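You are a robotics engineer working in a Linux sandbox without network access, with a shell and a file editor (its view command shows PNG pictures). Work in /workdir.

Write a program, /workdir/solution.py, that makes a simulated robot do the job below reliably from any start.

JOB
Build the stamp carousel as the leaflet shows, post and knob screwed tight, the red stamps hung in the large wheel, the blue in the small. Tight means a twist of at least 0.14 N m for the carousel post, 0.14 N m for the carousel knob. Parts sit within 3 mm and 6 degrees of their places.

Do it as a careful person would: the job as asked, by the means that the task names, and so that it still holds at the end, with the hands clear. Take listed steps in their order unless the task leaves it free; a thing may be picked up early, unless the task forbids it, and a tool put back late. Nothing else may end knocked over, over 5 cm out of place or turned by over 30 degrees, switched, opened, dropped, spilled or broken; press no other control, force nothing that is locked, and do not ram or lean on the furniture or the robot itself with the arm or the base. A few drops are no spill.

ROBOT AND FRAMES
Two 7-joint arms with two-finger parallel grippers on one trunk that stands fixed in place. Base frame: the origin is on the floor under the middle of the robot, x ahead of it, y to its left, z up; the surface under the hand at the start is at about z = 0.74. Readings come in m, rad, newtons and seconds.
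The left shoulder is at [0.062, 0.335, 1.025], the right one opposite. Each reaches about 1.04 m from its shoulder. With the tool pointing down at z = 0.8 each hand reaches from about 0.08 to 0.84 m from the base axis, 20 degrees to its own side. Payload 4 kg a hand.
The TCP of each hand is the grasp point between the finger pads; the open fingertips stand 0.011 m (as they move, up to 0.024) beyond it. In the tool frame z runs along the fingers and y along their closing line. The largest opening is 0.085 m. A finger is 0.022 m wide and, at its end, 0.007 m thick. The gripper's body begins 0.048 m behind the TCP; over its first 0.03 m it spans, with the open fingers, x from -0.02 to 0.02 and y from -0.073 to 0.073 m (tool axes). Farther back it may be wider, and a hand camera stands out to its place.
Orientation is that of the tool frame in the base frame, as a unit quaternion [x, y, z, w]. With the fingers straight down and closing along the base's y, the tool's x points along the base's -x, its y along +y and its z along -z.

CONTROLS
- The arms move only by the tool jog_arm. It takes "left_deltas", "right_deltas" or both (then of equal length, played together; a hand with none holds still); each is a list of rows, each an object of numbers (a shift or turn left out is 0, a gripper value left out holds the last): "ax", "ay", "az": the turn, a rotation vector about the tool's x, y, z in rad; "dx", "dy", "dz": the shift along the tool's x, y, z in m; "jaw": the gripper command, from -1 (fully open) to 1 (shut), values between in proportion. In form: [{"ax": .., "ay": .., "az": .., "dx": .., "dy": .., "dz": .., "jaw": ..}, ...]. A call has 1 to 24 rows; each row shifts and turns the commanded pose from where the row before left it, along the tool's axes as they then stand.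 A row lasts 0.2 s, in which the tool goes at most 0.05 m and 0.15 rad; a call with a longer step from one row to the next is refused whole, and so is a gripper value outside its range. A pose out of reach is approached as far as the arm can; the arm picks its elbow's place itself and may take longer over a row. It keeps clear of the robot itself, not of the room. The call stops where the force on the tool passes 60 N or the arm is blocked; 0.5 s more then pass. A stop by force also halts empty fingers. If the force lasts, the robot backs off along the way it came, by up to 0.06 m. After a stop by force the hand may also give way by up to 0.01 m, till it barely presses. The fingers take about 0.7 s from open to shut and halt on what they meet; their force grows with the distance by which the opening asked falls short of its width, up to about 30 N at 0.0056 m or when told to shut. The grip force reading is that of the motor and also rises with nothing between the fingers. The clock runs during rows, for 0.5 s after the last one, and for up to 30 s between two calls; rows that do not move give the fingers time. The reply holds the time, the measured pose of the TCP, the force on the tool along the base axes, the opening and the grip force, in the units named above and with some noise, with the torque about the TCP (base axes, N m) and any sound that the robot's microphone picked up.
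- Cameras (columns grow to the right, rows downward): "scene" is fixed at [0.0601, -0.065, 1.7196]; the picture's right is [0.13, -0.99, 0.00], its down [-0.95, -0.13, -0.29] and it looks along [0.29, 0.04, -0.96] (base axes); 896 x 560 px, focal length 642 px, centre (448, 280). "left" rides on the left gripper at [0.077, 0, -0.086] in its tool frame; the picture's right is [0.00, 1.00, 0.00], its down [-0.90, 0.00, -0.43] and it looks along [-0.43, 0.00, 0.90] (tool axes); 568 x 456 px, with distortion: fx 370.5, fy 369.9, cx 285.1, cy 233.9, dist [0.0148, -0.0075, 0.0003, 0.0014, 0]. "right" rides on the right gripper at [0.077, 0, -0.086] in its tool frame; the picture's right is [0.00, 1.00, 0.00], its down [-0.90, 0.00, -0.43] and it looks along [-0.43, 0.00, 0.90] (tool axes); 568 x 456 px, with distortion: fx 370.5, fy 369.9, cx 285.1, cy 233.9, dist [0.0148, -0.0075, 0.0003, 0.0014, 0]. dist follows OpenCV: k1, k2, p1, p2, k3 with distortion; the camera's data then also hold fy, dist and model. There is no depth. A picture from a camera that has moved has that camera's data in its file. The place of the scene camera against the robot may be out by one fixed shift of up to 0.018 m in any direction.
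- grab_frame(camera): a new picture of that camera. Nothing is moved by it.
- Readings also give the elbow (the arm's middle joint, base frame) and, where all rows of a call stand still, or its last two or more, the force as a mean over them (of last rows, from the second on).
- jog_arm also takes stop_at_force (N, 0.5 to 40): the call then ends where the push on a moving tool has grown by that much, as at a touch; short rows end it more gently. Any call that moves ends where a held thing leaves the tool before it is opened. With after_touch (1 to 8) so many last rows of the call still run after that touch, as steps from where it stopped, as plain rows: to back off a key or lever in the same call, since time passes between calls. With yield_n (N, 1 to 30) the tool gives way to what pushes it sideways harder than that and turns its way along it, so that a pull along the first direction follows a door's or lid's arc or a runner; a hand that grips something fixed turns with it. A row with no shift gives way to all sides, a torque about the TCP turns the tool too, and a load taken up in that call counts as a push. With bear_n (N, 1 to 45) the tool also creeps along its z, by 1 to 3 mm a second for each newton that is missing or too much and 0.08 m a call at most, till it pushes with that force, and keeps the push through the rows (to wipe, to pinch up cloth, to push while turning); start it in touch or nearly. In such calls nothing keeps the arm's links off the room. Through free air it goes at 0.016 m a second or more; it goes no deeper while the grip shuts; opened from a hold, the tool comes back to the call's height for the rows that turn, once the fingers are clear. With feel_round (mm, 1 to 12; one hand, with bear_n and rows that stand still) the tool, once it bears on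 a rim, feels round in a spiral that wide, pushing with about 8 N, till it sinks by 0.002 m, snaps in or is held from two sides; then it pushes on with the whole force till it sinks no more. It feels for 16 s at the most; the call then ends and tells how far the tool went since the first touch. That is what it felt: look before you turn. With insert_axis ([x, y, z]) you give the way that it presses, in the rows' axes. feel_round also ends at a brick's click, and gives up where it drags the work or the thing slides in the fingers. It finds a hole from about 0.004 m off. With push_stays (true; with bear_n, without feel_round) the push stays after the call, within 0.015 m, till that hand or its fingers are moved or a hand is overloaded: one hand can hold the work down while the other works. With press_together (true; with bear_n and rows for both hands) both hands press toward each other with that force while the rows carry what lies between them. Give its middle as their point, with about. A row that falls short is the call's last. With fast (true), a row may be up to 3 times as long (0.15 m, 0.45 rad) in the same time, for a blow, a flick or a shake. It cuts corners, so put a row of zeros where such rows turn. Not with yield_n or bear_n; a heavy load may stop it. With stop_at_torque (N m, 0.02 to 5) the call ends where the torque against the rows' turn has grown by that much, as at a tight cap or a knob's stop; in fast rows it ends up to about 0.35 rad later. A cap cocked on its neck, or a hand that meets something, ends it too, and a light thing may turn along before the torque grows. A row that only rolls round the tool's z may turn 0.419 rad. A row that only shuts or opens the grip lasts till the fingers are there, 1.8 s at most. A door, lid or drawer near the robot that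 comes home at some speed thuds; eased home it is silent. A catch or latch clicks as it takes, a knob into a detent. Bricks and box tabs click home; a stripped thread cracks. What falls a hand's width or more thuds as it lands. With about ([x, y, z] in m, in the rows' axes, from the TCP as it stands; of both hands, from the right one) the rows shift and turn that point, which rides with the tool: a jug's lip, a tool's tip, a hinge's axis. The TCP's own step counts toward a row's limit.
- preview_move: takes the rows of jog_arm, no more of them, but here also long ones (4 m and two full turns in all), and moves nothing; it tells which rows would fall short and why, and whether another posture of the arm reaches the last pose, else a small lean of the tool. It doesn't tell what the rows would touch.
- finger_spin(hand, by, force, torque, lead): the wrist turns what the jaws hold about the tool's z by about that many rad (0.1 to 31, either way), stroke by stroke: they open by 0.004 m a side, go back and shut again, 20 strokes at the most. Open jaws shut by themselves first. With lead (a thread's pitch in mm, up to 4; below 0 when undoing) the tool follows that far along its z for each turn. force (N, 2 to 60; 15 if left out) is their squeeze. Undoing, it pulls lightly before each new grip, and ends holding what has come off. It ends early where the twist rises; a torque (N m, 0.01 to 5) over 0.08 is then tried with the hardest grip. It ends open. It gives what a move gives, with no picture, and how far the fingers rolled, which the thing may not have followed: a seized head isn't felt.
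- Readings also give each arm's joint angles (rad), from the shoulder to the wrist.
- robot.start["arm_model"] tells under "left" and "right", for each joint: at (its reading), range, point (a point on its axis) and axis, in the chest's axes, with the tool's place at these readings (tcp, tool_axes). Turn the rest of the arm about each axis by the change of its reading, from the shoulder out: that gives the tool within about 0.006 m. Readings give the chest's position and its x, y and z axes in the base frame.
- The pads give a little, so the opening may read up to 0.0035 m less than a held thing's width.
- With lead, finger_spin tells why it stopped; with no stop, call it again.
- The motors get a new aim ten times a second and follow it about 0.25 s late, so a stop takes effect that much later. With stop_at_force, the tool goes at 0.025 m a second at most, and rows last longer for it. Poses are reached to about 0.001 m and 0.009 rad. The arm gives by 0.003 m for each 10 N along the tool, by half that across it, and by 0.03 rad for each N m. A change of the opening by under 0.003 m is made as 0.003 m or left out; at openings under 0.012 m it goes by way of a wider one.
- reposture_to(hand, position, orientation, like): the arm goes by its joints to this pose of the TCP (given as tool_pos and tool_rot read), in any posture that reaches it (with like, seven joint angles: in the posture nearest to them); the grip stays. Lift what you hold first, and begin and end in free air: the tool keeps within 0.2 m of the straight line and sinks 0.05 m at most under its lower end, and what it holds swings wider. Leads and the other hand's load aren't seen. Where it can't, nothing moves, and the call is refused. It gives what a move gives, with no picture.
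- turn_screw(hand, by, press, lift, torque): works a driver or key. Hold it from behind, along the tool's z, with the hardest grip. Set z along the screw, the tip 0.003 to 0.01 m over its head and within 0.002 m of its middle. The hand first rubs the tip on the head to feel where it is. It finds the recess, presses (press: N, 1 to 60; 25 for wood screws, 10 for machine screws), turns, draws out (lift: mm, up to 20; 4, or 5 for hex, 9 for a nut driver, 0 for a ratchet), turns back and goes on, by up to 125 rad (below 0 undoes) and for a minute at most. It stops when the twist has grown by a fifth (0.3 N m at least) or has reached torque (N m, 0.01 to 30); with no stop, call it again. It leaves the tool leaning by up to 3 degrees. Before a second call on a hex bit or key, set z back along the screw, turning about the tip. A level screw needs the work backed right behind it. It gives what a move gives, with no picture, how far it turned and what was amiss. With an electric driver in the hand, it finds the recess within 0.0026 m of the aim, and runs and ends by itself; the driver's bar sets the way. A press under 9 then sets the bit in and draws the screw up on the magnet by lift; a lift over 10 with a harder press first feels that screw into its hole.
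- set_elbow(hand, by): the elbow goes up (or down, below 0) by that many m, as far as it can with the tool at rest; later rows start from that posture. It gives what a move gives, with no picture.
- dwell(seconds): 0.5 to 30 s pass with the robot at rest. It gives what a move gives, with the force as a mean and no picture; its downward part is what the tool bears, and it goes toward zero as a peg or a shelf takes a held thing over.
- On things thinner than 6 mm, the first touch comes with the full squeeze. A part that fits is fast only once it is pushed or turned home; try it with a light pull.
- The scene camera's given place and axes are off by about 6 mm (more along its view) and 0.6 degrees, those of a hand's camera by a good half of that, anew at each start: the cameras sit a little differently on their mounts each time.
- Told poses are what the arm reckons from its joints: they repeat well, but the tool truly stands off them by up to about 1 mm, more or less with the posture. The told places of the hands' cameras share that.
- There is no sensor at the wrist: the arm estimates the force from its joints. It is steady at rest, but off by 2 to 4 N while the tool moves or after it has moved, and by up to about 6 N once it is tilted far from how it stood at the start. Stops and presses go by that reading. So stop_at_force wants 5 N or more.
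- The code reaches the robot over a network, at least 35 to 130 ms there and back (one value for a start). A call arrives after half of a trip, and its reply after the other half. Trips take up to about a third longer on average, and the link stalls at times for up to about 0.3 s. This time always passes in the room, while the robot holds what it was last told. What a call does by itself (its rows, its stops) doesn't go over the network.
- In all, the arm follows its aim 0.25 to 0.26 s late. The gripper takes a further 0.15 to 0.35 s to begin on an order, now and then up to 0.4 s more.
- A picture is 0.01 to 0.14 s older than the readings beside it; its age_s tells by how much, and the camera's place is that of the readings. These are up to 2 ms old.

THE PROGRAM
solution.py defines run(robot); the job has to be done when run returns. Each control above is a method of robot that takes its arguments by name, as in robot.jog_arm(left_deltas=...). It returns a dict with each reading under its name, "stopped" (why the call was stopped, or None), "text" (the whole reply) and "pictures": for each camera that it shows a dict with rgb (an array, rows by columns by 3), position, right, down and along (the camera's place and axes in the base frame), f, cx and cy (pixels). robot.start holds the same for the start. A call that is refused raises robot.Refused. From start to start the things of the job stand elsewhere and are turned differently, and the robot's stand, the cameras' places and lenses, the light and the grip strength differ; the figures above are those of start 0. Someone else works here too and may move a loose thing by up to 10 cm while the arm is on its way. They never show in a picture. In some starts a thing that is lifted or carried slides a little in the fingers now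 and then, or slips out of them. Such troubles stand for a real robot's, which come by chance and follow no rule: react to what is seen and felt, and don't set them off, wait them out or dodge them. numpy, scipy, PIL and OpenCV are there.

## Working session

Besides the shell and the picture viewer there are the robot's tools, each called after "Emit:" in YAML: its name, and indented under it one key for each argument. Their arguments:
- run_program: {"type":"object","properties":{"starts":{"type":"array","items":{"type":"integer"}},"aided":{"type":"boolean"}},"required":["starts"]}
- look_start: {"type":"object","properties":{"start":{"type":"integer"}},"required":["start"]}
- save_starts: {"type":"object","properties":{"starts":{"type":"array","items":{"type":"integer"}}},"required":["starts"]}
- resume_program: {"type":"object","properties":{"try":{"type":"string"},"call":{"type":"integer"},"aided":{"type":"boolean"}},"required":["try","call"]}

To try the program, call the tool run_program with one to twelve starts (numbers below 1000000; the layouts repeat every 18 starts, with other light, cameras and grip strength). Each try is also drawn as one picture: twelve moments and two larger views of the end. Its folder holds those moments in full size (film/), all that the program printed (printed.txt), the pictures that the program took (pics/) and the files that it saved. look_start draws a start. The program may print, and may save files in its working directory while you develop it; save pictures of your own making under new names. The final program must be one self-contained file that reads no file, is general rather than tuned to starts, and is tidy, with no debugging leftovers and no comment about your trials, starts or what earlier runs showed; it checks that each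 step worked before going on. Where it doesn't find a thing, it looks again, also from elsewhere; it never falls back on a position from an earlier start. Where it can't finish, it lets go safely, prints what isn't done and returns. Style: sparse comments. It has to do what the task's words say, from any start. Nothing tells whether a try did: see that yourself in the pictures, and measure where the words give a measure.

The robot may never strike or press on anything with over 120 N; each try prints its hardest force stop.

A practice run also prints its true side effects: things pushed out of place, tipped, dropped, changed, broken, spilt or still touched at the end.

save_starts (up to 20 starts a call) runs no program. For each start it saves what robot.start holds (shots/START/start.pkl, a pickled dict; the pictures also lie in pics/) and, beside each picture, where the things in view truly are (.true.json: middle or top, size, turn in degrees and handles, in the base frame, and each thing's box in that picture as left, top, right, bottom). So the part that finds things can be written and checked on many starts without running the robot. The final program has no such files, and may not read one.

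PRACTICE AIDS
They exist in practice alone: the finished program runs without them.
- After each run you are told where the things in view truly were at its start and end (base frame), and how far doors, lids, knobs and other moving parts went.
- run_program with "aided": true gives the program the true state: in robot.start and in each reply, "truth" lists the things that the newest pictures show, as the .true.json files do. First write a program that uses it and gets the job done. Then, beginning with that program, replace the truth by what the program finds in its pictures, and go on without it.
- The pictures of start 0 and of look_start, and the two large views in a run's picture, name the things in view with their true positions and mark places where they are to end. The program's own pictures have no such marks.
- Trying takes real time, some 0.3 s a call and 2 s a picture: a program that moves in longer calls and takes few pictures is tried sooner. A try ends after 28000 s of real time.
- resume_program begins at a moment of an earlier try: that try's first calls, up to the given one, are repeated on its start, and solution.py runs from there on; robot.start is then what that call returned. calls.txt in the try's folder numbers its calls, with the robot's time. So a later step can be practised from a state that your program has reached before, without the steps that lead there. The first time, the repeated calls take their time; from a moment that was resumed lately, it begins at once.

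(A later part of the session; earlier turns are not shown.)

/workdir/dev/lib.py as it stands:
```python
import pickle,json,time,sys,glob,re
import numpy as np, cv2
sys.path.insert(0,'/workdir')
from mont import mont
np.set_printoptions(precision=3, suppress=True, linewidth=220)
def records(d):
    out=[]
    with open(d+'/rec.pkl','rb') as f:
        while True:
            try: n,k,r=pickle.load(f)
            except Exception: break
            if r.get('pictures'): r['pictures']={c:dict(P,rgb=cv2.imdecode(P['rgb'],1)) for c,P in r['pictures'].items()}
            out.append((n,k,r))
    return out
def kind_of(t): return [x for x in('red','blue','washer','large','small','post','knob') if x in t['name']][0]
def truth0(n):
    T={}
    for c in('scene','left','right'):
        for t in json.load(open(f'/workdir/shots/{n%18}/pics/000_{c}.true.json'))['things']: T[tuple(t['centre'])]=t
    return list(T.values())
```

Emit:
run_program:
  starts: [17,1,10,11,14,15,16,43]
  aided: true

```text
start 17: the program ran to its end; ended at 1032 s after 444 calls; force stops 0; side effects: none; picture: runs/015_start17/film.png
truly, at the start (base frame, m): brass washer middle [0.588, -0.135, 0.759], turned -90.0 degrees; large wheel middle [0.621, 0.22, 0.76], turned -90.0 degrees; red knob stamp middle [0.582, 0.351, 0.771], turned 72.0 degrees; red knob stamp middle [0.667, 0.1, 0.78], turned -72.0 degrees; red knob stamp middle [0.426, 0.177, 0.78], turned 139.0 degrees; red knob stamp middle [0.47, 0.345, 0.771], turned -112.0 degrees; red knob stamp middle [0.676, 0.027, 0.78], turned 52.0 degrees; red knob stamp middle [0.427, -0.034, 0.78], turned 36.0 degrees; brass washer middle [0.528, -0.135, 0.759], turned -90.0 degrees; small wheel middle [0.633,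 -0.225, 0.76], turned -90.0 degrees; blue knob stamp middle [0.524, -0.267, 0.78], turned -33.0 degrees; blue knob stamp middle [0.451, -0.141, 0.78], turned -28.0 degrees; blue knob stamp middle [0.428, -0.094, 0.78], turned 126.0 degrees; blue knob stamp middle [0.482, -0.046, 0.78], turned 176.0 degrees; carousel post middle [0.663, -0.13, 0.806], turned 90.0 degrees; carousel knob middle [0.389, 0.085, 0.756], turned -160.0 degrees
truly, at the end (base frame, m): large wheel middle [0.573, 0.01, 0.845], turned -91.0 degrees; red knob stamp middle [0.574, 0.069, 0.826], turned 12.0 degrees; red knob stamp middle [0.624, -0.021, 0.826], turned -107.0 degrees; red knob stamp middle [0.522, -0.018, 0.826], turned 0.0 degrees; red knob stamp middle [0.522, 0.041, 0.826], turned -113.0 degrees; red knob stamp middle [0.626, 0.039, 0.826], turned -8.0 degrees; small wheel middle [0.573, 0.011, 0.948], turned -91.0 degrees; blue knob stamp middle [0.536, 0.012, 0.929], turned -50.0 degrees; blue knob stamp middle [0.571, -0.026, 0.929], turned 57.0 degrees; blue knob stamp middle [0.61, 0.009, 0.929], turned 79.0 degrees; blue knob stamp middle [0.574, 0.048, 0.929], turned 162.0 degrees; carousel post middle [0.573, 0.011, 0.914], turned 80.0 degrees; carousel knob middle [0.573, 0.011, 0.977], turned -128.0 degrees; folded yellow t-shirt middle [0.563, -0.435, 0.771], turned -89.0 degrees; folded yellow t-shirt middle [0.573, -0.431, 0.75], turned -91.0 degrees
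105 Trouble: the large wheel is not where it was.
180 Trouble: the red stamp slipped out of the fingers.
443 The carousel is built.
real 2104 cpu 77

start 1: the program ran to its end; ended at 954 s after 404 calls; force stops 0; side effects: none; picture: runs/015_start1/film.png
truly, at the start (base frame, m): brass washer middle [0.538, -0.185, 0.759], turned -90.0 degrees; large wheel middle [0.563, 0.197, 0.76], turned -2.0 degrees; red knob stamp middle [0.384, 0.289, 0.771], turned -95.0 degrees; red knob stamp middle [0.357, 0.024, 0.78], turned -161.0 degrees; red knob stamp middle [0.65, 0.04, 0.78], turned -165.0 degrees; red knob stamp middle [0.383, 0.213, 0.78], turned 80.0 degrees; red knob stamp middle [0.448, 0.165, 0.78], turned -90.0 degrees; red knob stamp middle [0.432, 0.082, 0.78], turned 120.0 degrees; brass washer middle [0.478, -0.185, 0.759], turned -90.0 degrees; small wheel middle [0.583, -0.275, 0.76], turned -90.0 degrees; blue knob stamp middle [0.62, -0.112, 0.78], turned -125.0 degrees; blue knob stamp middle [0.39, -0.104, 0.78], turned 63.0 degrees; blue knob stamp middle [0.503, -0.253, 0.78], turned -3.0 degrees; blue knob stamp middle [0.318, -0.175, 0.751], turned 91.0 degrees; carousel post middle [0.613, -0.18, 0.806], turned 90.0 degrees; carousel knob middle [0.458, -0.274, 0.765], turned 20.0 degrees
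truly, at the end (base frame, m): large wheel middle [0.524, -0.04, 0.845], turned -29.0 degrees; red knob stamp middle [0.523, 0.019, 0.826], turned -64.0 degrees; red knob stamp middle [0.525, -0.1, 0.826], turned -146.0 degrees; red knob stamp middle [0.575, -0.069, 0.826], turned 151.0 degrees; red knob stamp middle [0.473, -0.071, 0.826], turned -46.0 degrees; red knob stamp middle [0.574, -0.01, 0.826], turned 17.0 degrees; brass washer middle [0.523, -0.039, 0.935], turned 45.0 degrees; small wheel middle [0.523, -0.04, 0.948], turned -90.0 degrees; blue knob stamp middle [0.523, -0.077, 0.929], turned -4.0 degrees; blue knob stamp middle [0.486, -0.039, 0.929], turned 174.0 degrees; carousel post middle [0.523, -0.04, 0.914], turned 93.0 degrees; folded yellow t-shirt middle [0.513, -0.484, 0.771], turned -89.0 degrees; folded yellow t-shirt middle [0.523, -0.48, 0.75], turned -91.0 degrees
403 The carousel is built.
real 1994 cpu 61

start 10: the program ran to its end; ended at 1078 s after 445 calls; force stops 0; side effects: none; picture: runs/015_start10/film.png
truly, at the start (base frame, m): brass washer middle [0.488, -0.085, 0.759], turned -90.0 degrees; large wheel middle [0.521, 0.27, 0.76], turned -90.0 degrees; red knob stamp middle [0.438, 0.39, 0.771], turned 106.0 degrees; red knob stamp middle [0.395, 0.183, 0.78], turned 145.0 degrees; red knob stamp middle [0.432, -0.035, 0.78], turned -158.0 degrees; red knob stamp middle [0.297, 0.375, 0.771], turned 23.0 degrees; red knob stamp middle [0.319, 0.15, 0.78], turned -23.0 degrees; red knob stamp middle [0.321, 0.062, 0.78], turned 106.0 degrees; brass washer middle [0.428, -0.085, 0.759], turned -90.0 degrees; small wheel middle [0.503, -0.177, 0.76], turned -179.0 degrees; blue knob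 stamp middle [0.358, -0.215, 0.78], turned 167.0 degrees; blue knob stamp middle [0.384, -0.017, 0.78], turned -70.0 degrees; blue knob stamp middle [0.338, -0.004, 0.78], turned 158.0 degrees; blue knob stamp middle [0.34, -0.09, 0.78], turned -14.0 degrees; carousel post middle [0.563, -0.08, 0.806], turned 90.0 degrees; carousel knob middle [0.56, 0.09, 0.765], turned -102.0 degrees
truly, at the end (base frame, m): large wheel middle [0.473, 0.06, 0.845], turned -78.0 degrees; red knob stamp middle [0.418, 0.079, 0.826], turned 117.0 degrees; red knob stamp middle [0.517, 0.1, 0.826], turned 118.0 degrees; red knob stamp middle [0.485, -0.001, 0.826], turned -132.0 degrees; red knob stamp middle [0.462, 0.118, 0.826], turned 67.0 degrees; red knob stamp middle [0.428, 0.02, 0.826], turned 51.0 degrees; red knob stamp middle [0.53, 0.04, 0.826], turned 178.0 degrees; small wheel middle [0.473, 0.059, 0.948], turned 175.0 degrees; blue knob stamp middle [0.47, 0.023, 0.929], turned 162.0 degrees; blue knob stamp middle [0.435, 0.063, 0.929], turned -87.0 degrees; blue knob stamp middle [0.477, 0.096, 0.929], turned 141.0 degrees; blue knob stamp middle [0.511, 0.056, 0.929], turned -68.0 degrees; carousel post middle [0.473, 0.06, 0.914], turned 55.0 degrees; carousel knob middle [0.473, 0.06, 0.977], turned -149.0 degrees; folded yellow t-shirt middle [0.463, -0.385, 0.771], turned -89.0 degrees; folded yellow t-shirt middle [0.473, -0.381, 0.75], turned -91.0 degrees
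247 Trouble: the post could not be lifted.
444 The carousel is built.
real 2190 cpu 74

start 11: the program ran to its end; ended at 883 s after 359 calls; force stops 0; side effects: none; picture: runs/015_start11/film.png
truly, at the start (base frame, m): brass washer middle [0.488, -0.135, 0.759], turned -90.0 degrees; large wheel middle [0.521, 0.22, 0.76], turned -90.0 degrees; red knob stamp middle [0.349, 0.307, 0.78], turned -61.0 degrees; red knob stamp middle [0.316, 0.202, 0.78], turned 138.0 degrees; red knob stamp middle [0.356, 0.043, 0.78], turned 99.0 degrees; red knob stamp middle [0.415, 0.274, 0.78], turned -90.0 degrees; red knob stamp middle [0.593, 0.088, 0.78], turned -113.0 degrees; red knob stamp middle [0.376, -0.1, 0.78], turned 0.0 degrees; brass washer middle [0.428, -0.135, 0.759], turned -90.0 degrees; small wheel middle [0.533, -0.225, 0.76], turned -90.0 degrees; blue knob stamp middle [0.381, -0.22, 0.78], turned -161.0 degrees; blue knob stamp middle [0.4, -0.274, 0.78], turned -52.0 degrees; blue knob stamp middle [0.37, -0.145, 0.78], turned -3.0 degrees; blue knob stamp middle [0.447, -0.179, 0.78], turned 47.0 degrees; carousel post middle [0.563, -0.13, 0.806], turned 90.0 degrees; carousel knob middle [0.305, -0.048, 0.765], turned 29.0 degrees
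truly, at the end (base frame, m): large wheel middle [0.473, 0.01, 0.845], turned -93.0 degrees; red knob stamp middle [0.477, 0.069, 0.826], turned -35.0 degrees; red knob stamp middle [0.42, -0.016, 0.826], turned -167.0 degrees; red knob stamp middle [0.523, -0.023, 0.826], turned 110.0 degrees; red knob stamp middle [0.424, 0.043, 0.826], turned -34.0 degrees; red knob stamp middle [0.528, 0.036, 0.826], turned 81.0 degrees; red knob stamp middle [0.469, -0.049, 0.826], turned 10.0 degrees; small wheel middle [0.473, 0.01, 0.948], turned -89.0 degrees; blue knob stamp middle [0.436, 0.009, 0.929], turned -161.0 degrees; blue knob stamp middle [0.473, -0.027, 0.929], turned -53.0 degrees; blue knob stamp middle [0.473, 0.047, 0.929], turned -98.0 degrees; blue knob stamp middle [0.51, 0.01, 0.929], turned -132.0 degrees; carousel post middle [0.473, 0.01, 0.914], turned 86.0 degrees; carousel knob middle [0.473, 0.01, 0.977], turned 100.0 degrees; folded yellow t-shirt middle [0.463, -0.435, 0.771], turned -89.0 degrees
358 The carousel is built.
real 1863 cpu 55

start 14: the program ran to its end; ended at 948 s after 391 calls; force stops 0; side effects: none; picture: runs/015_start14/film.png
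truly, at the start (base frame, m): brass washer middle [0.538, -0.085, 0.759], turned -90.0 degrees; large wheel middle [0.571, 0.27, 0.76], turned -90.0 degrees; red knob stamp middle [0.367, 0.324, 0.78], turned 147.0 degrees; red knob stamp middle [0.45, 0.264, 0.78], turned 78.0 degrees; red knob stamp middle [0.356, 0.034, 0.78], turned 35.0 degrees; red knob stamp middle [0.454, 0.359, 0.78], turned -62.0 degrees; red knob stamp middle [0.386, 0.15, 0.78], turned -162.0 degrees; red knob stamp middle [0.623, 0.114, 0.78], turned -71.0 degrees; brass washer middle [0.478, -0.085, 0.759], turned -90.0 degrees; small wheel middle [0.583, -0.175, 0.76], turned -90.0 degrees; blue knob stamp middle [0.368, -0.121, 0.78], turned -104.0 degrees; blue knob stamp middle [0.41, 0.056, 0.78], turned -174.0 degrees; blue knob stamp middle [0.438, -0.057, 0.78], turned 86.0 degrees; blue knob stamp middle [0.392, -0.015, 0.78], turned -104.0 degrees; carousel post middle [0.613, -0.08, 0.806], turned 90.0 degrees; carousel knob middle [0.461, -0.221, 0.765], turned -89.0 degrees
truly, at the end (base frame, m): large wheel middle [0.523, 0.06, 0.845], turned -93.0 degrees; red knob stamp middle [0.526, 0.119, 0.826], turned 164.0 degrees; red knob stamp middle [0.47, 0.034, 0.826], turned 134.0 degrees; red knob stamp middle [0.474, 0.093, 0.826], turned -50.0 degrees; red knob stamp middle [0.52, 0.001, 0.826], turned -65.0 degrees; small wheel middle [0.523, 0.06, 0.948], turned -91.0 degrees; blue knob stamp middle [0.522, 0.023, 0.929], turned -90.0 degrees; blue knob stamp middle [0.524, 0.098, 0.929], turned -174.0 degrees; blue knob stamp middle [0.56, 0.06, 0.929], turned 9.0 degrees; blue knob stamp middle [0.486, 0.061, 0.929], turned -45.0 degrees; carousel post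 middle [0.523, 0.06, 0.914], turned 86.0 degrees; carousel knob middle [0.523, 0.06, 0.977], turned -93.0 degrees; folded yellow t-shirt middle [0.513, -0.385, 0.771], turned -89.0 degrees; folded yellow t-shirt middle [0.523, -0.381, 0.75], turned -91.0 degrees
390 The carousel is built.
real 1931 cpu 66

start 15: the program ran to its end; ended at 931 s after 371 calls; force stops 0; side effects: none; picture: runs/015_start15/film.png
truly, at the start (base frame, m): brass washer middle [0.438, -0.185, 0.759], turned -90.0 degrees; large wheel middle [0.471, 0.17, 0.76], turned -90.0 degrees; red knob stamp middle [0.324, 0.208, 0.78], turned 141.0 degrees; red knob stamp middle [0.297, -0.077, 0.78], turned 140.0 degrees; red knob stamp middle [0.351, 0.153, 0.78], turned 157.0 degrees; red knob stamp middle [0.547, 0.285, 0.771], turned 132.0 degrees; red knob stamp middle [0.294, 0.15, 0.78], turned -13.0 degrees; red knob stamp middle [0.295, -0.005, 0.78], turned 42.0 degrees; brass washer middle [0.378, -0.185, 0.759], turned -90.0 degrees; small wheel middle [0.524, -0.289, 0.76], turned 89.0 degrees; blue knob stamp middle [0.453, -0.143, 0.78], turned 162.0 degrees; blue knob stamp middle [0.404, -0.234, 0.78], turned -116.0 degrees; blue knob stamp middle [0.311, -0.155, 0.78], turned -105.0 degrees; blue knob stamp middle [0.35, -0.33, 0.78], turned -134.0 degrees; carousel post middle [0.513, -0.18, 0.806], turned 90.0 degrees; carousel knob middle [0.426, -0.325, 0.765], turned 78.0 degrees
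truly, at the end (base frame, m): large wheel middle [0.423, -0.04, 0.845], turned -90.0 degrees; red knob stamp middle [0.372, -0.01, 0.826], turned -175.0 degrees; red knob stamp middle [0.423, -0.1, 0.826], turned 169.0 degrees; red knob stamp middle [0.371, -0.069, 0.826], turned -141.0 degrees; red knob stamp middle [0.423, 0.02, 0.826], turned 131.0 degrees; red knob stamp middle [0.474, -0.01, 0.826], turned -133.0 degrees; small wheel middle [0.423, -0.04, 0.948], turned 92.0 degrees; blue knob stamp middle [0.421, -0.003, 0.929], turned -150.0 degrees; blue knob stamp middle [0.386, -0.042, 0.929], turned -142.0 degrees; blue knob stamp middle [0.46, -0.038, 0.929], turned -23.0 degrees; blue knob stamp middle [0.425, -0.077, 0.929], turned -132.0 degrees; carousel post middle [0.423, -0.04, 0.914], turned 86.0 degrees; carousel knob middle [0.423, -0.04, 0.977], turned 75.0 degrees; folded yellow t-shirt middle [0.413, -0.485, 0.771], turned -89.0 degrees; folded yellow t-shirt middle [0.423, -0.48, 0.75], turned -91.0 degrees
370 The carousel is built.
real 1920 cpu 60

start 16: the program ran to its end; ended at 956 s after 372 calls; force stops 0; side effects: none; picture: runs/015_start16/film.png
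truly, at the start (base frame, m): brass washer middle [0.538, -0.085, 0.759], turned -90.0 degrees; large wheel middle [0.571, 0.27, 0.76], turned -90.0 degrees; red knob stamp middle [0.352, 0.398, 0.771], turned -109.0 degrees; red knob stamp middle [0.421, 0.0, 0.78], turned -63.0 degrees; red knob stamp middle [0.371, -0.006, 0.78], turned -162.0 degrees; red knob stamp middle [0.449, 0.395, 0.771], turned -164.0 degrees; red knob stamp middle [0.397, 0.198, 0.78], turned -91.0 degrees; red knob stamp middle [0.637, 0.067, 0.78], turned 104.0 degrees; brass washer middle [0.478, -0.085, 0.759], turned -90.0 degrees; small wheel middle [0.583, -0.175, 0.76], turned -90.0 degrees; blue knob stamp middle [0.34, -0.151, 0.771], turned -66.0 degrees; blue knob stamp middle [0.387, -0.074, 0.78], turned 66.0 degrees; blue knob stamp middle [0.36, -0.216, 0.78], turned 150.0 degrees; blue knob stamp middle [0.468, -0.197, 0.78], turned 64.0 degrees; carousel post middle [0.613, -0.08, 0.806], turned 90.0 degrees; carousel knob middle [0.355, 0.06, 0.765], turned 87.0 degrees
truly, at the end (base frame, m): large wheel middle [0.523, 0.06, 0.845], turned -93.0 degrees; red knob stamp middle [0.526, 0.119, 0.826], turned -97.0 degrees; red knob stamp middle [0.474, 0.093, 0.826], turned -167.0 degrees; red knob stamp middle [0.576, 0.086, 0.826], turned -138.0 degrees; small wheel middle [0.523, 0.06, 0.948], turned -91.0 degrees; blue knob stamp middle [0.56, 0.059, 0.929], turned -100.0 degrees; blue knob stamp middle [0.523, 0.097, 0.929], turned 64.0 degrees; blue knob stamp middle [0.522, 0.023, 0.929], turned 149.0 degrees; blue knob stamp middle [0.486, 0.061, 0.929], turned 63.0 degrees; carousel knob middle [0.523, 0.06, 0.977], turned 131.0 degrees; folded yellow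 t-shirt middle [0.513, -0.384, 0.771], turned -89.0 degrees; folded yellow t-shirt middle [0.523, -0.38, 0.75], turned -91.0 degrees
371 The carousel is built.
real 2038 cpu 59

start 43: the program ran to its end; ended at 775 s after 474 calls; force stops 0; side effects: none; picture: runs/015_start43/film.png
truly, at the start (base frame, m): brass washer middle [0.488, -0.035, 0.759], turned -90.0 degrees; large wheel middle [0.521, 0.32, 0.76], turned -90.0 degrees; red knob stamp middle [0.405, 0.352, 0.78], turned -116.0 degrees; red knob stamp middle [0.377, 0.265, 0.78], turned -17.0 degrees; red knob stamp middle [0.505, 0.027, 0.78], turned -90.0 degrees; red knob stamp middle [0.341, 0.443, 0.771], turned -134.0 degrees; red knob stamp middle [0.35, 0.133, 0.78], turned 12.0 degrees; red knob stamp middle [0.316, 0.223, 0.78], turned 160.0 degrees; brass washer middle [0.428, -0.035, 0.759], turned -90.0 degrees; small wheel middle [0.533, -0.125, 0.76], turned -90.0 degrees; blue knob stamp middle [0.368, 0.053, 0.78], turned 135.0 degrees; blue knob stamp middle [0.312, 0.055, 0.78], turned 93.0 degrees; blue knob stamp middle [0.335, -0.04, 0.78], turned 128.0 degrees; blue knob stamp middle [0.403, -0.155, 0.78], turned -90.0 degrees; carousel post middle [0.563, -0.03, 0.806], turned 90.0 degrees; carousel knob middle [0.305, -0.177, 0.765], turned -12.0 degrees
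truly, at the end (base frame, m): large wheel middle [0.473, 0.11, 0.845], turned -90.0 degrees; small wheel middle [0.533, -0.125, 0.76], turned -90.0 degrees; folded yellow t-shirt middle [0.463, -0.335, 0.771], turned -89.0 degrees; folded yellow t-shirt middle [0.473, -0.33, 0.75], turned -91.0 degrees
91 Trouble: the large wheel slipped out of the fingers.
310 Trouble: the thread of the post did not take.
473 Stopped: a post cannot be found. Not done: post, washer, small wheel, blue stamps, knob, the last check.
real 1274 cpu 108
```

```bash
cd /workdir; grep -v '   try' runs/015_start43/log.txt | cut -c1-220 | grep -v -e '   slot' -e 'no way' | awk '$1>=280 && $1<=345'; echo; grep -v '   try' runs/015_start10/log.txt | cut -c1-220 | grep -v -e '   slot' -e 'no way' | awk '$1>=230 && $1<=310'
```

```text
 280  458       | fingers rolled: 0.0
 280  458       | strokes: 0
 280  458    spun 0.0 0 [0.474 0.109 0.93 ] 0.0 the jaws are shut, and hold nothing
 281  460       | fingers rolled: 0.0
 281  460       | strokes: 0
 281  460    spun 0.0 0 [0.474 0.109 0.93 ] 0.0 the jaws are shut, and hold nothing
 282  462       | fingers rolled: 0.0
 282  462       | strokes: 0
 282  462    spun 0.0 0 [0.474 0.109 0.93 ] 0.0 the jaws are shut, and hold nothing
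 283  464       | fingers rolled: 0.0
 283  464       | strokes: 0
 283  464    spun 0.0 0 [0.474 0.109 0.93 ] 0.0 the jaws are shut, and hold nothing
 284  467       | fingers rolled: 0.0
 284  467       | strokes: 0
 284  467    spun 0.0 0 [0.474 0.109 0.93 ] 0.0 the jaws are shut, and hold nothing
 285  469       | fingers rolled: 0.0
 285  469       | strokes: 0
 285  469    spun 0.0 0 [0.474 0.109 0.93 ] 0.0 the jaws are shut, and hold nothing
 286  471       | fingers rolled: 0.0
 286  471       | strokes: 0
 286  471    spun 0.0 0 [0.474 0.109 0.93 ] 0.0 the jaws are shut, and hold nothing
 287  473       | fingers rolled: 0.0
 287  473       | strokes: 0
 287  473    spun 0.0 0 [0.474 0.109 0.93 ] 0.0 the jaws are shut, and hold nothing
 288  475       | fingers rolled: 0.0
 288  475       | strokes: 0
 288  475    spun 0.0 0 [0.474 0.109 0.93 ] 0.0 the jaws are shut, and hold nothing
 289  477       | fingers rolled: 0.0
 289  477       | strokes: 0
 289  477    spun 0.0 0 [0.474 0.109 0.93 ] 0.0 the jaws are shut, and hold nothing
 290  479       | fingers rolled: 0.0
 290  479       | strokes: 0
 290  479    spun 0.0 0 [0.474 0.109 0.93 ] 0.0 the jaws are shut, and hold nothing
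 291  481       | fingers rolled: 0.0
 291  481       | strokes: 0
 291  481    spun 0.0 0 [0.474 0.109 0.93 ] 0.0 the jaws are shut, and hold nothing
 292  483       | fingers rolled: 0.0
 292  483       | strokes: 0
 292  483    spun 0.0 0 [0.474 0.109 0.93 ] 0.0 the jaws are shut, and hold nothing
 293  486       | fingers rolled: 0.0
 293  486       | strokes: 0
 293  486    spun 0.0 0 [0.474 0.109 0.93 ] 0.0 the jaws are shut, and hold nothing
 294  488       | fingers rolled: 0.0
 294  488       | strokes: 0
 294  488    spun 0.0 0 [0.474 0.109 0.93 ] 0.0 the jaws are shut, and hold nothing
 295  490       | fingers rolled: 0.0
 295  490       | strokes: 0
 295  490    spun 0.0 0 [0.474 0.109 0.93 ] 0.0 the jaws are shut, and hold nothing
 296  492       | fingers rolled: 0.0
 296  492       | strokes: 0
 296  492    spun 0.0 0 [0.474 0.109 0.93 ] 0.0 the jaws are shut, and hold nothing
 297  494       | fingers rolled: 0.0
 297  494       | strokes: 0
 297  494    spun 0.0 0 [0.474 0.109 0.93 ] 0.0 the jaws are shut, and hold nothing
 298  496       | fingers rolled: 0.0
 298  496       | strokes: 0
 298  496    spun 0.0 0 [0.474 0.109 0.93 ] 0.0 the jaws are shut, and hold nothing
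 299  498       | fingers rolled: 0.0
 299  498       | strokes: 0
 299  498    spun 0.0 0 [0.474 0.109 0.93 ] 0.0 the jaws are shut, and hold nothing
 300  500       | fingers rolled: 0.0
 300  500       | strokes: 0
 300  500    spun 0.0 0 [0.474 0.109 0.93 ] 0.0 the jaws are shut, and hold nothing
 301  502       | fingers rolled: 0.0
 301  502       | strokes: 0
 301  502    spun 0.0 0 [0.474 0.109 0.93 ] 0.0 the jaws are shut, and hold nothing
 302  504       | fingers rolled: 0.0
 302  504       | strokes: 0
 302  504    spun 0.0 0 [0.474 0.109 0.93 ] 0.0 the jaws are shut, and hold nothing
 303  506       | fingers rolled: 0.0
 303  506       | strokes: 0
 303  506    spun 0.0 0 [0.474 0.109 0.93 ] 0.0 the jaws are shut, and hold nothing
 304  508       | fingers rolled: 0.0
 304  508       | strokes: 0
 304  508    spun 0.0 0 [0.474 0.109 0.93 ] 0.0 the jaws are shut, and hold nothing
 305  511       | fingers rolled: 0.0
 305  511       | strokes: 0
 305  511    spun 0.0 0 [0.474 0.109 0.93 ] 0.0 the jaws are shut, and hold nothing
 306  513       | fingers rolled: 0.0
 306  513       | strokes: 0
 306  513    spun 0.0 0 [0.474 0.109 0.93 ] 0.0 the jaws are shut, and hold nothing
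 307  515       | fingers rolled: 0.0
 307  515       | strokes: 0
 307  515    spun 0.0 0 [0.474 0.109 0.93 ] 0.0 the jaws are shut, and hold nothing
 308  517       | fingers rolled: 0.0
 308  517       | strokes: 0
 308  517    spun 0.0 0 [0.474 0.109 0.93 ] 0.0 the jaws are shut, and hold nothing
 309  519       | fingers rolled: 0.0
 309  519       | strokes: 0
 309  519    spun 0.0 0 [0.474 0.109 0.93 ] 0.0 the jaws are shut, and hold nothing
 310  521       | fingers rolled: 0.0
 310  521       | strokes: 0
 310  521    spun 0.0 0 [0.474 0.109 0.93 ] 0.0 the jaws are shut, and hold nothing
 310  521 Trouble: the thread of the post did not take.
 310  521 search 0 ['post'] [0.473 0.109 0.914]
 319  528    track large [-0.288  0.102] 30.3 0.71 1.58
 319  528    on the spindle? post [0.471 0.11  0.857] 0.10728703267323922
 319  528 search 1 ['post'] [0.473 0.109 0.914]
 337  553    track large [0.423 0.528] 30.1 0.72 2.33
 337  553    on the spindle? post [0.473 0.11  0.864] 0.11998135891405906
 337  553 search 2 ['post'] [0.473 0.109 0.914]

 233  373    hold [ 0.465 -0.115  0.   ] 0.0 [0.79 0.81 0.81 0.82 0.13 0.81 0.81] 0.5
 233  373    track large [-0.201 -0.483] 28.2 0.69 0.3
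 235  379 hang red 3 left [ 0.42   0.032  0.866  3.635 -0.001] off [ 0.265 -0.308  0.594] [0.3, 0.5, 0.5]
 238  381    track large [ 0.804 -0.503] 28.5 0.78 0.34
 238  381    hung [-0.198 -0.102  0.   ] 0.75 0.6
 240  386 pick post left [ 0.564 -0.08   0.822  2.094  0.   ] room 0.03 22
 241  386    sight [-1.773  0.657  0.   ] 0.65 0.79
 243  391    sight [-0.475  0.404  0.   ] 0.82 0.76
 245  393    grip 0.0249 [-1.049 -0.    72.2  ] [-0.012  0.148  0.   ] 0.7
 247  397       short left [ 0.562 -0.079  0.852  2.094  0.   ] [ 0.623  0.439 -1.   ] [-1.3, -0.3, -2.8] 
 247  397 Trouble: the post could not be lifted.
 252  408    hold [-0.03  -0.009 14.291] 0.0 [0.07 0.07 0.45 0.51 0.56 0.11 0.46] 0.26
 253  410       short left [0.514 0.2   0.84  2.094 0.001] [ 0.822 -0.298  9.194] [-0.5, -1.1, 0.4] stopped in row 3 (left hand): the force on the tool changed by as much as w
 253  410 set down post left [0.515 0.199 0.849 2.09  0.001] [0.514 0.2   0.762] 0.09909982819523043
 256  413    sight [-0.006  0.017  0.   ] 0.67 0.82
 256  413 search 0 [] None
 274  432    track large [0.856 0.408] 41.5 0.77 2.26
 276  440 pick post left [0.514 0.2   0.822 2.618 0.   ] room 0.0147 22
 277  440    sight [-0.474 -0.225  0.   ] 0.72 0.78
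 279  445    sight [-0.319 -0.161  0.   ] 0.79 0.76
 281  447    grip 0.0249 [ 0.22   0.    72.699] [-0.033  0.082 -0.   ] 0.66
 285  454    hold [-0.028  0.125 -0.   ] 0.0 [0.7  0.7  0.7  0.7  0.16 0.7  0.71] 0.26
 285  454    track large [-0.477 -0.285] 41.7 0.72 0.47
 287  457 mount post left [0.473 0.06  0.946 2.016 0.003] off [ 0.375 -0.031]
 289  461    lowered 0.20117776658501452 [-1.6, 3.5, 3.4]
 290  521       | fingers rolled: 12.566
 290  521       | strokes: 6
 290  521    spun 12.566 6 [0.473 0.06  0.934] 0.0384 None
 291  580       | fingers rolled: 12.566
 291  580       | strokes: 6
 291  580    spun 12.566 6 [0.473 0.059 0.932] 0.0388 None
 292  592       | fingers rolled: 0.035
 292  592       | strokes: 2
 292  592    spun 0.035 2 [0.473 0.06  0.932] 0.038 the twist at the wrist rose to the torque asked for
 293  599       | fingers rolled: 0.506
 293  599       | strokes: 1
 293  599    spun 0.506 1 [0.473 0.06  0.932] 0.0372 None
 294  614       | fingers rolled: 0.506
 294  614       | strokes: 2
 294  614    spun 0.506 2 [0.473 0.06  0.933] 0.0384 None
 295  627       | fingers rolled: 0.192
 295  627       | strokes: 2
 295  627    spun 0.192 2 [0.473 0.06  0.933] 0.038 the twist at the wrist rose to the torque asked for
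 298  631    mounted [0.925 0.819 0.   ] 0.72 0.79
 300  634 pick washer left [ 0.489 -0.085  0.778  1.047  0.   ] room 0.01 11
 301  634    sight [-0.689 -0.143  0.   ] 0.66 1.0
 303  638    sight [-0.081  0.376  0.   ] 0.79 1.0
 305  640    grip 0.0279 [ 0.217 -0.    21.   ] [-0.231  0.237 -0.   ] 0.82
 309  647    hold [-0.053 -0.018 -0.   ] -0.0 [0.8  0.8  0.8  0.18 0.19 0.81 0.82] 0.59
 309  647    track post [0.459 0.714] -114.2 0.7 0.79
```

View /workdir/runs/015_start43/film.png

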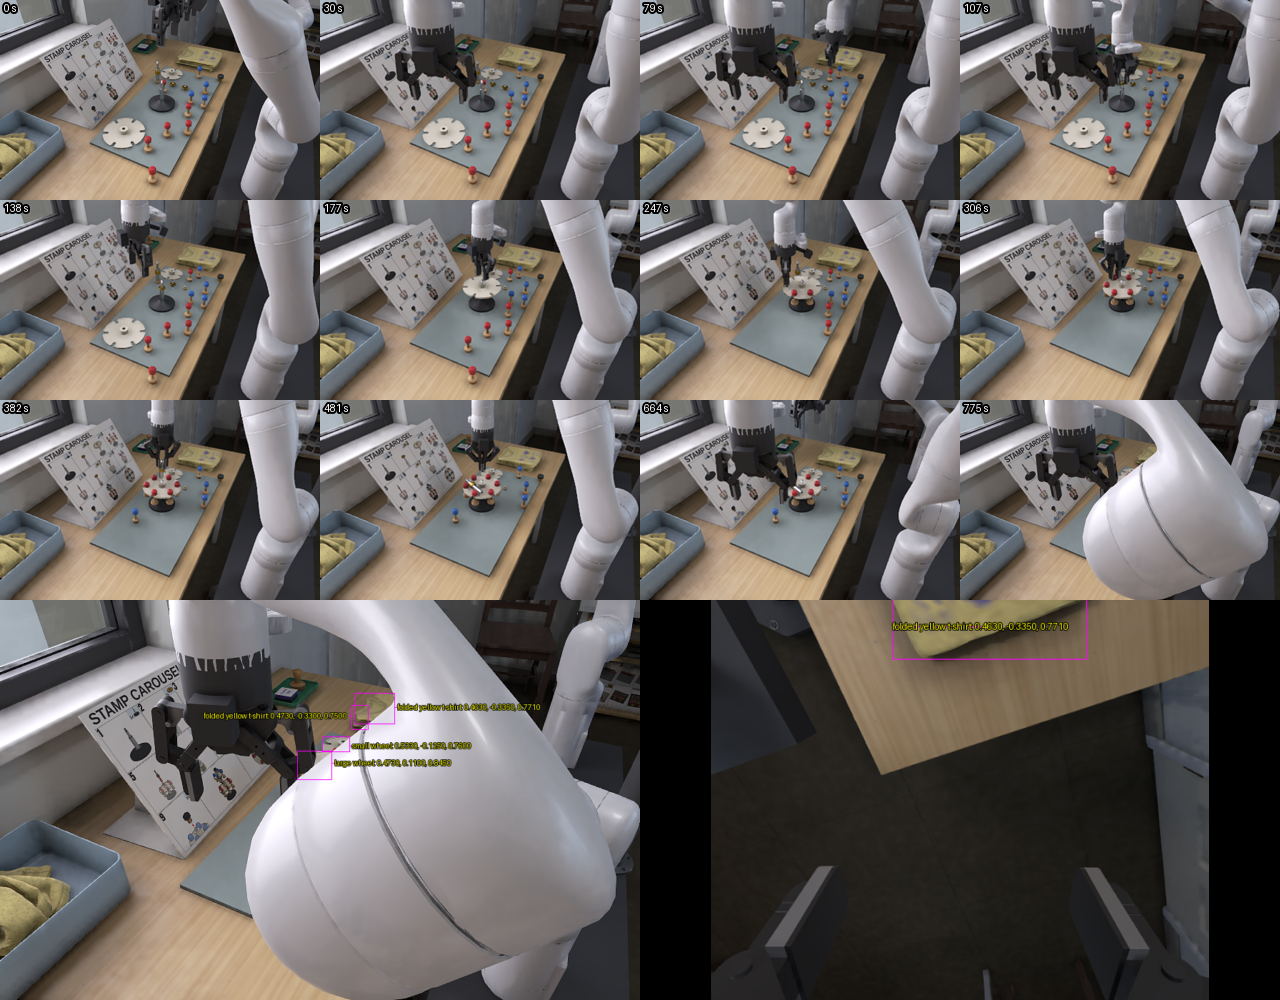

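```bash
cd /workdir && grep -v '   try' runs/015_start43/log.txt | cut -c1-220 | grep -v -e '   slot' -e 'no way' | awk '$1>=255 && $1<=280'; cat dev/tr.py; python dev/tr.py runs/015_start43 266 280 right_tool_pos right_force right_opening stopped;  python dev/tr.py runs/015_start10 244 250 left_tool_pos left_force left_opening stopped; grep -n grab runs/015_start43/calls.txt | awk -F'[: ]+' '$2>255 && $2<325' | head -20
```

```text
 256  388    lowered -1.2022726875066114 [1.1, -1.0, 0.1]
 257  410       | fingers rolled: 3.142
 257  410       | strokes: 2
 257  410    spun 3.142 2 [0.474 0.109 0.93 ] 0.0 the grip shut on nothing
 258  412       | fingers rolled: 0.0
 258  412       | strokes: 0
 258  412    spun 0.0 0 [0.474 0.109 0.93 ] 0.0 the jaws are shut, and hold nothing
 259  415       | fingers rolled: 0.0
 259  415       | strokes: 0
 259  415    spun 0.0 0 [0.474 0.109 0.93 ] 0.0 the jaws are shut, and hold nothing
 260  417       | fingers rolled: 0.0
 260  417       | strokes: 0
 260  417    spun 0.0 0 [0.474 0.109 0.93 ] 0.0 the jaws are shut, and hold nothing
 261  419       | fingers rolled: 0.0
 261  419       | strokes: 0
 261  419    spun 0.0 0 [0.474 0.109 0.93 ] 0.0 the jaws are shut, and hold nothing
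 262  421       | fingers rolled: 0.0
 262  421       | strokes: 0
 262  421    spun 0.0 0 [0.474 0.109 0.93 ] 0.0 the jaws are shut, and hold nothing
 263  423       | fingers rolled: 0.0
 263  423       | strokes: 0
 263  423    spun 0.0 0 [0.474 0.109 0.93 ] 0.0 the jaws are shut, and hold nothing
 264  425       | fingers rolled: 0.0
 264  425       | strokes: 0
 264  425    spun 0.0 0 [0.474 0.109 0.93 ] 0.0 the jaws are shut, and hold nothing
 265  427       | fingers rolled: 0.0
 265  427       | strokes: 0
 265  427    spun 0.0 0 [0.474 0.109 0.93 ] 0.0 the jaws are shut, and hold nothing
 266  429       | fingers rolled: 0.0
 266  429       | strokes: 0
 266  429    spun 0.0 0 [0.474 0.109 0.93 ] 0.0 the jaws are shut, and hold nothing
 267  431       | fingers rolled: 0.0
 267  431       | strokes: 0
 267  431    spun 0.0 0 [0.474 0.109 0.93 ] 0.0 the jaws are shut, and hold nothing
 268  433       | fingers rolled: 0.0
 268  433       | strokes: 0
 268  433    spun 0.0 0 [0.474 0.109 0.93 ] 0.0 the jaws are shut, and hold nothing
 269  435       | fingers rolled: 0.0
 269  435       | strokes: 0
 269  435    spun 0.0 0 [0.474 0.109 0.93 ] 0.0 the jaws are shut, and hold nothing
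 270  438       | fingers rolled: 0.0
 270  438       | strokes: 0
 270  438    spun 0.0 0 [0.474 0.109 0.93 ] 0.0 the jaws are shut, and hold nothing
 271  440       | fingers rolled: 0.0
 271  440       | strokes: 0
 271  440    spun 0.0 0 [0.474 0.109 0.93 ] 0.0 the jaws are shut, and hold nothing
 272  442       | fingers rolled: 0.0
 272  442       | strokes: 0
 272  442    spun 0.0 0 [0.474 0.109 0.93 ] 0.0 the jaws are shut, and hold nothing
 273  444       | fingers rolled: 0.0
 273  444       | strokes: 0
 273  444    spun 0.0 0 [0.474 0.109 0.93 ] 0.0 the jaws are shut, and hold nothing
 274  446       | fingers rolled: 0.0
 274  446       | strokes: 0
 274  446    spun 0.0 0 [0.474 0.109 0.93 ] 0.0 the jaws are shut, and hold nothing
 275  448       | fingers rolled: 0.0
 275  448       | strokes: 0
 275  448    spun 0.0 0 [0.474 0.109 0.93 ] 0.0 the jaws are shut, and hold nothing
 276  450       | fingers rolled: 0.0
 276  450       | strokes: 0
 276  450    spun 0.0 0 [0.474 0.109 0.93 ] 0.0 the jaws are shut, and hold nothing
 277  452       | fingers rolled: 0.0
 277  452       | strokes: 0
 277  452    spun 0.0 0 [0.474 0.109 0.93 ] 0.0 the jaws are shut, and hold nothing
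 278  454       | fingers rolled: 0.0
 278  454       | strokes: 0
 278  454    spun 0.0 0 [0.474 0.109 0.93 ] 0.0 the jaws are shut, and hold nothing
 279  456       | fingers rolled: 0.0
 279  456       | strokes: 0
 279  456    spun 0.0 0 [0.474 0.109 0.93 ] 0.0 the jaws are shut, and hold nothing
 280  458       | fingers rolled: 0.0
 280  458       | strokes: 0
 280  458    spun 0.0 0 [0.474 0.109 0.93 ] 0.0 the jaws are shut, and hold nothing
exec(open('dev/lib.py').read())
d=sys.argv[1]; a,b=int(sys.argv[2]),int(sys.argv[3]); keys=sys.argv[4:]
R=records(d)
for i in range(a,min(b+1,len(R))):
    n,k,r=R[i]
    tr=r.get('truth') or []
    if isinstance(tr,dict): tr=tr.get('things',tr)
    s=[(t['name'][-8:],t['centre'],t.get('size'),t.get('yaw', t.get('turn'))) for t in tr if any(x in t['name'] for x in keys)]
    opts={x:v for x,v in k.items() if 'deltas' not in x}
    print(i,n,opts,r.get('time'),[ (sd[0],r[sd+'_tool_pos'],r[sd+'_force']) for sd in('left','right') if sd+'_deltas' in k and sd+'_tool_pos' in r],s)
266 finger_spin {'hand': 'left', 'by': 12.566370614359172, 'force': 15, 'torque': 0.2, 'lead': np.float64(1.25)} 429.1 [] []
267 finger_spin {'hand': 'left', 'by': 12.566370614359172, 'force': 15, 'torque': 0.2, 'lead': np.float64(1.25)} 431.2 [] []
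268 finger_spin {'hand': 'left', 'by': 12.566370614359172, 'force': 15, 'torque': 0.2, 'lead': np.float64(1.25)} 433.3 [] []
269 finger_spin {'hand': 'left', 'by': 12.566370614359172, 'force': 15, 'torque': 0.2, 'lead': np.float64(1.25)} 435.4 [] []
270 finger_spin {'hand': 'left', 'by': 12.566370614359172, 'force': 15, 'torque': 0.2, 'lead': np.float64(1.25)} 437.5 [] []
271 finger_spin {'hand': 'left', 'by': 12.566370614359172, 'force': 15, 'torque': 0.2, 'lead': np.float64(1.25)} 439.5 [] []
272 finger_spin {'hand': 'left', 'by': 12.566370614359172, 'force': 15, 'torque': 0.2, 'lead': np.float64(1.25)} 441.6 [] []
273 finger_spin {'hand': 'left', 'by': 12.566370614359172, 'force': 15, 'torque': 0.2, 'lead': np.float64(1.25)} 443.7 [] []
274 finger_spin {'hand': 'left', 'by': 12.566370614359172, 'force': 15, 'torque': 0.2, 'lead': np.float64(1.25)} 445.8 [] []
275 finger_spin {'hand': 'left', 'by': 12.566370614359172, 'force': 15, 'torque': 0.2, 'lead': np.float64(1.25)} 447.9 [] []
276 finger_spin {'hand': 'left', 'by': 0.5, 'force': 60, 'torque': 0.3, 'lead': np.float64(1.25)} 449.9 [] []
277 finger_spin {'hand': 'left', 'by': 0.5, 'force': 60, 'torque': 0.24, 'lead': np.float64(1.25)} 452.0 [] []
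278 finger_spin {'hand': 'left', 'by': 0.5, 'force': 60, 'torque': 0.18, 'lead': np.float64(1.25)} 454.1 [] []
279 finger_spin {'hand': 'left', 'by': 12.566370614359172, 'force': 15, 'torque': 0.2, 'lead': np.float64(1.25)} 456.2 [] []
280 finger_spin {'hand': 'left', 'by': 0.5, 'force': 60, 'torque': 0.3, 'lead': np.float64(1.25)} 458.2 [] []
244 jog_arm {} 392.6 [('l', [0.5627, -0.0796, 0.8212], [-0.4, 1.3, -0.1])] []
245 grab_frame {'camera': 'left'} None [] []
246 jog_arm {} 394.2 [('l', [0.563, -0.0789, 0.851], [-1.4, -0.3, -3.1])] []
247 dwell {'seconds': 2} 396.8 [] []
248 jog_arm {'stop_at_force': 8} 400.2 [('l', [0.5632, -0.0792, 0.911], [-1.5, -0.6, -3.8])] []
249 preview_move {} None [] []
250 jog_arm {} 406.8 [('l', [0.5152, 0.1992, 0.886], [0.0, 0.0, 0.0])] []
313:313 525.0 s grab_frame
316:316 526.7 s grab_frame
319:319 528.5 s grab_frame
322:322 537.8 s grab_frame
```

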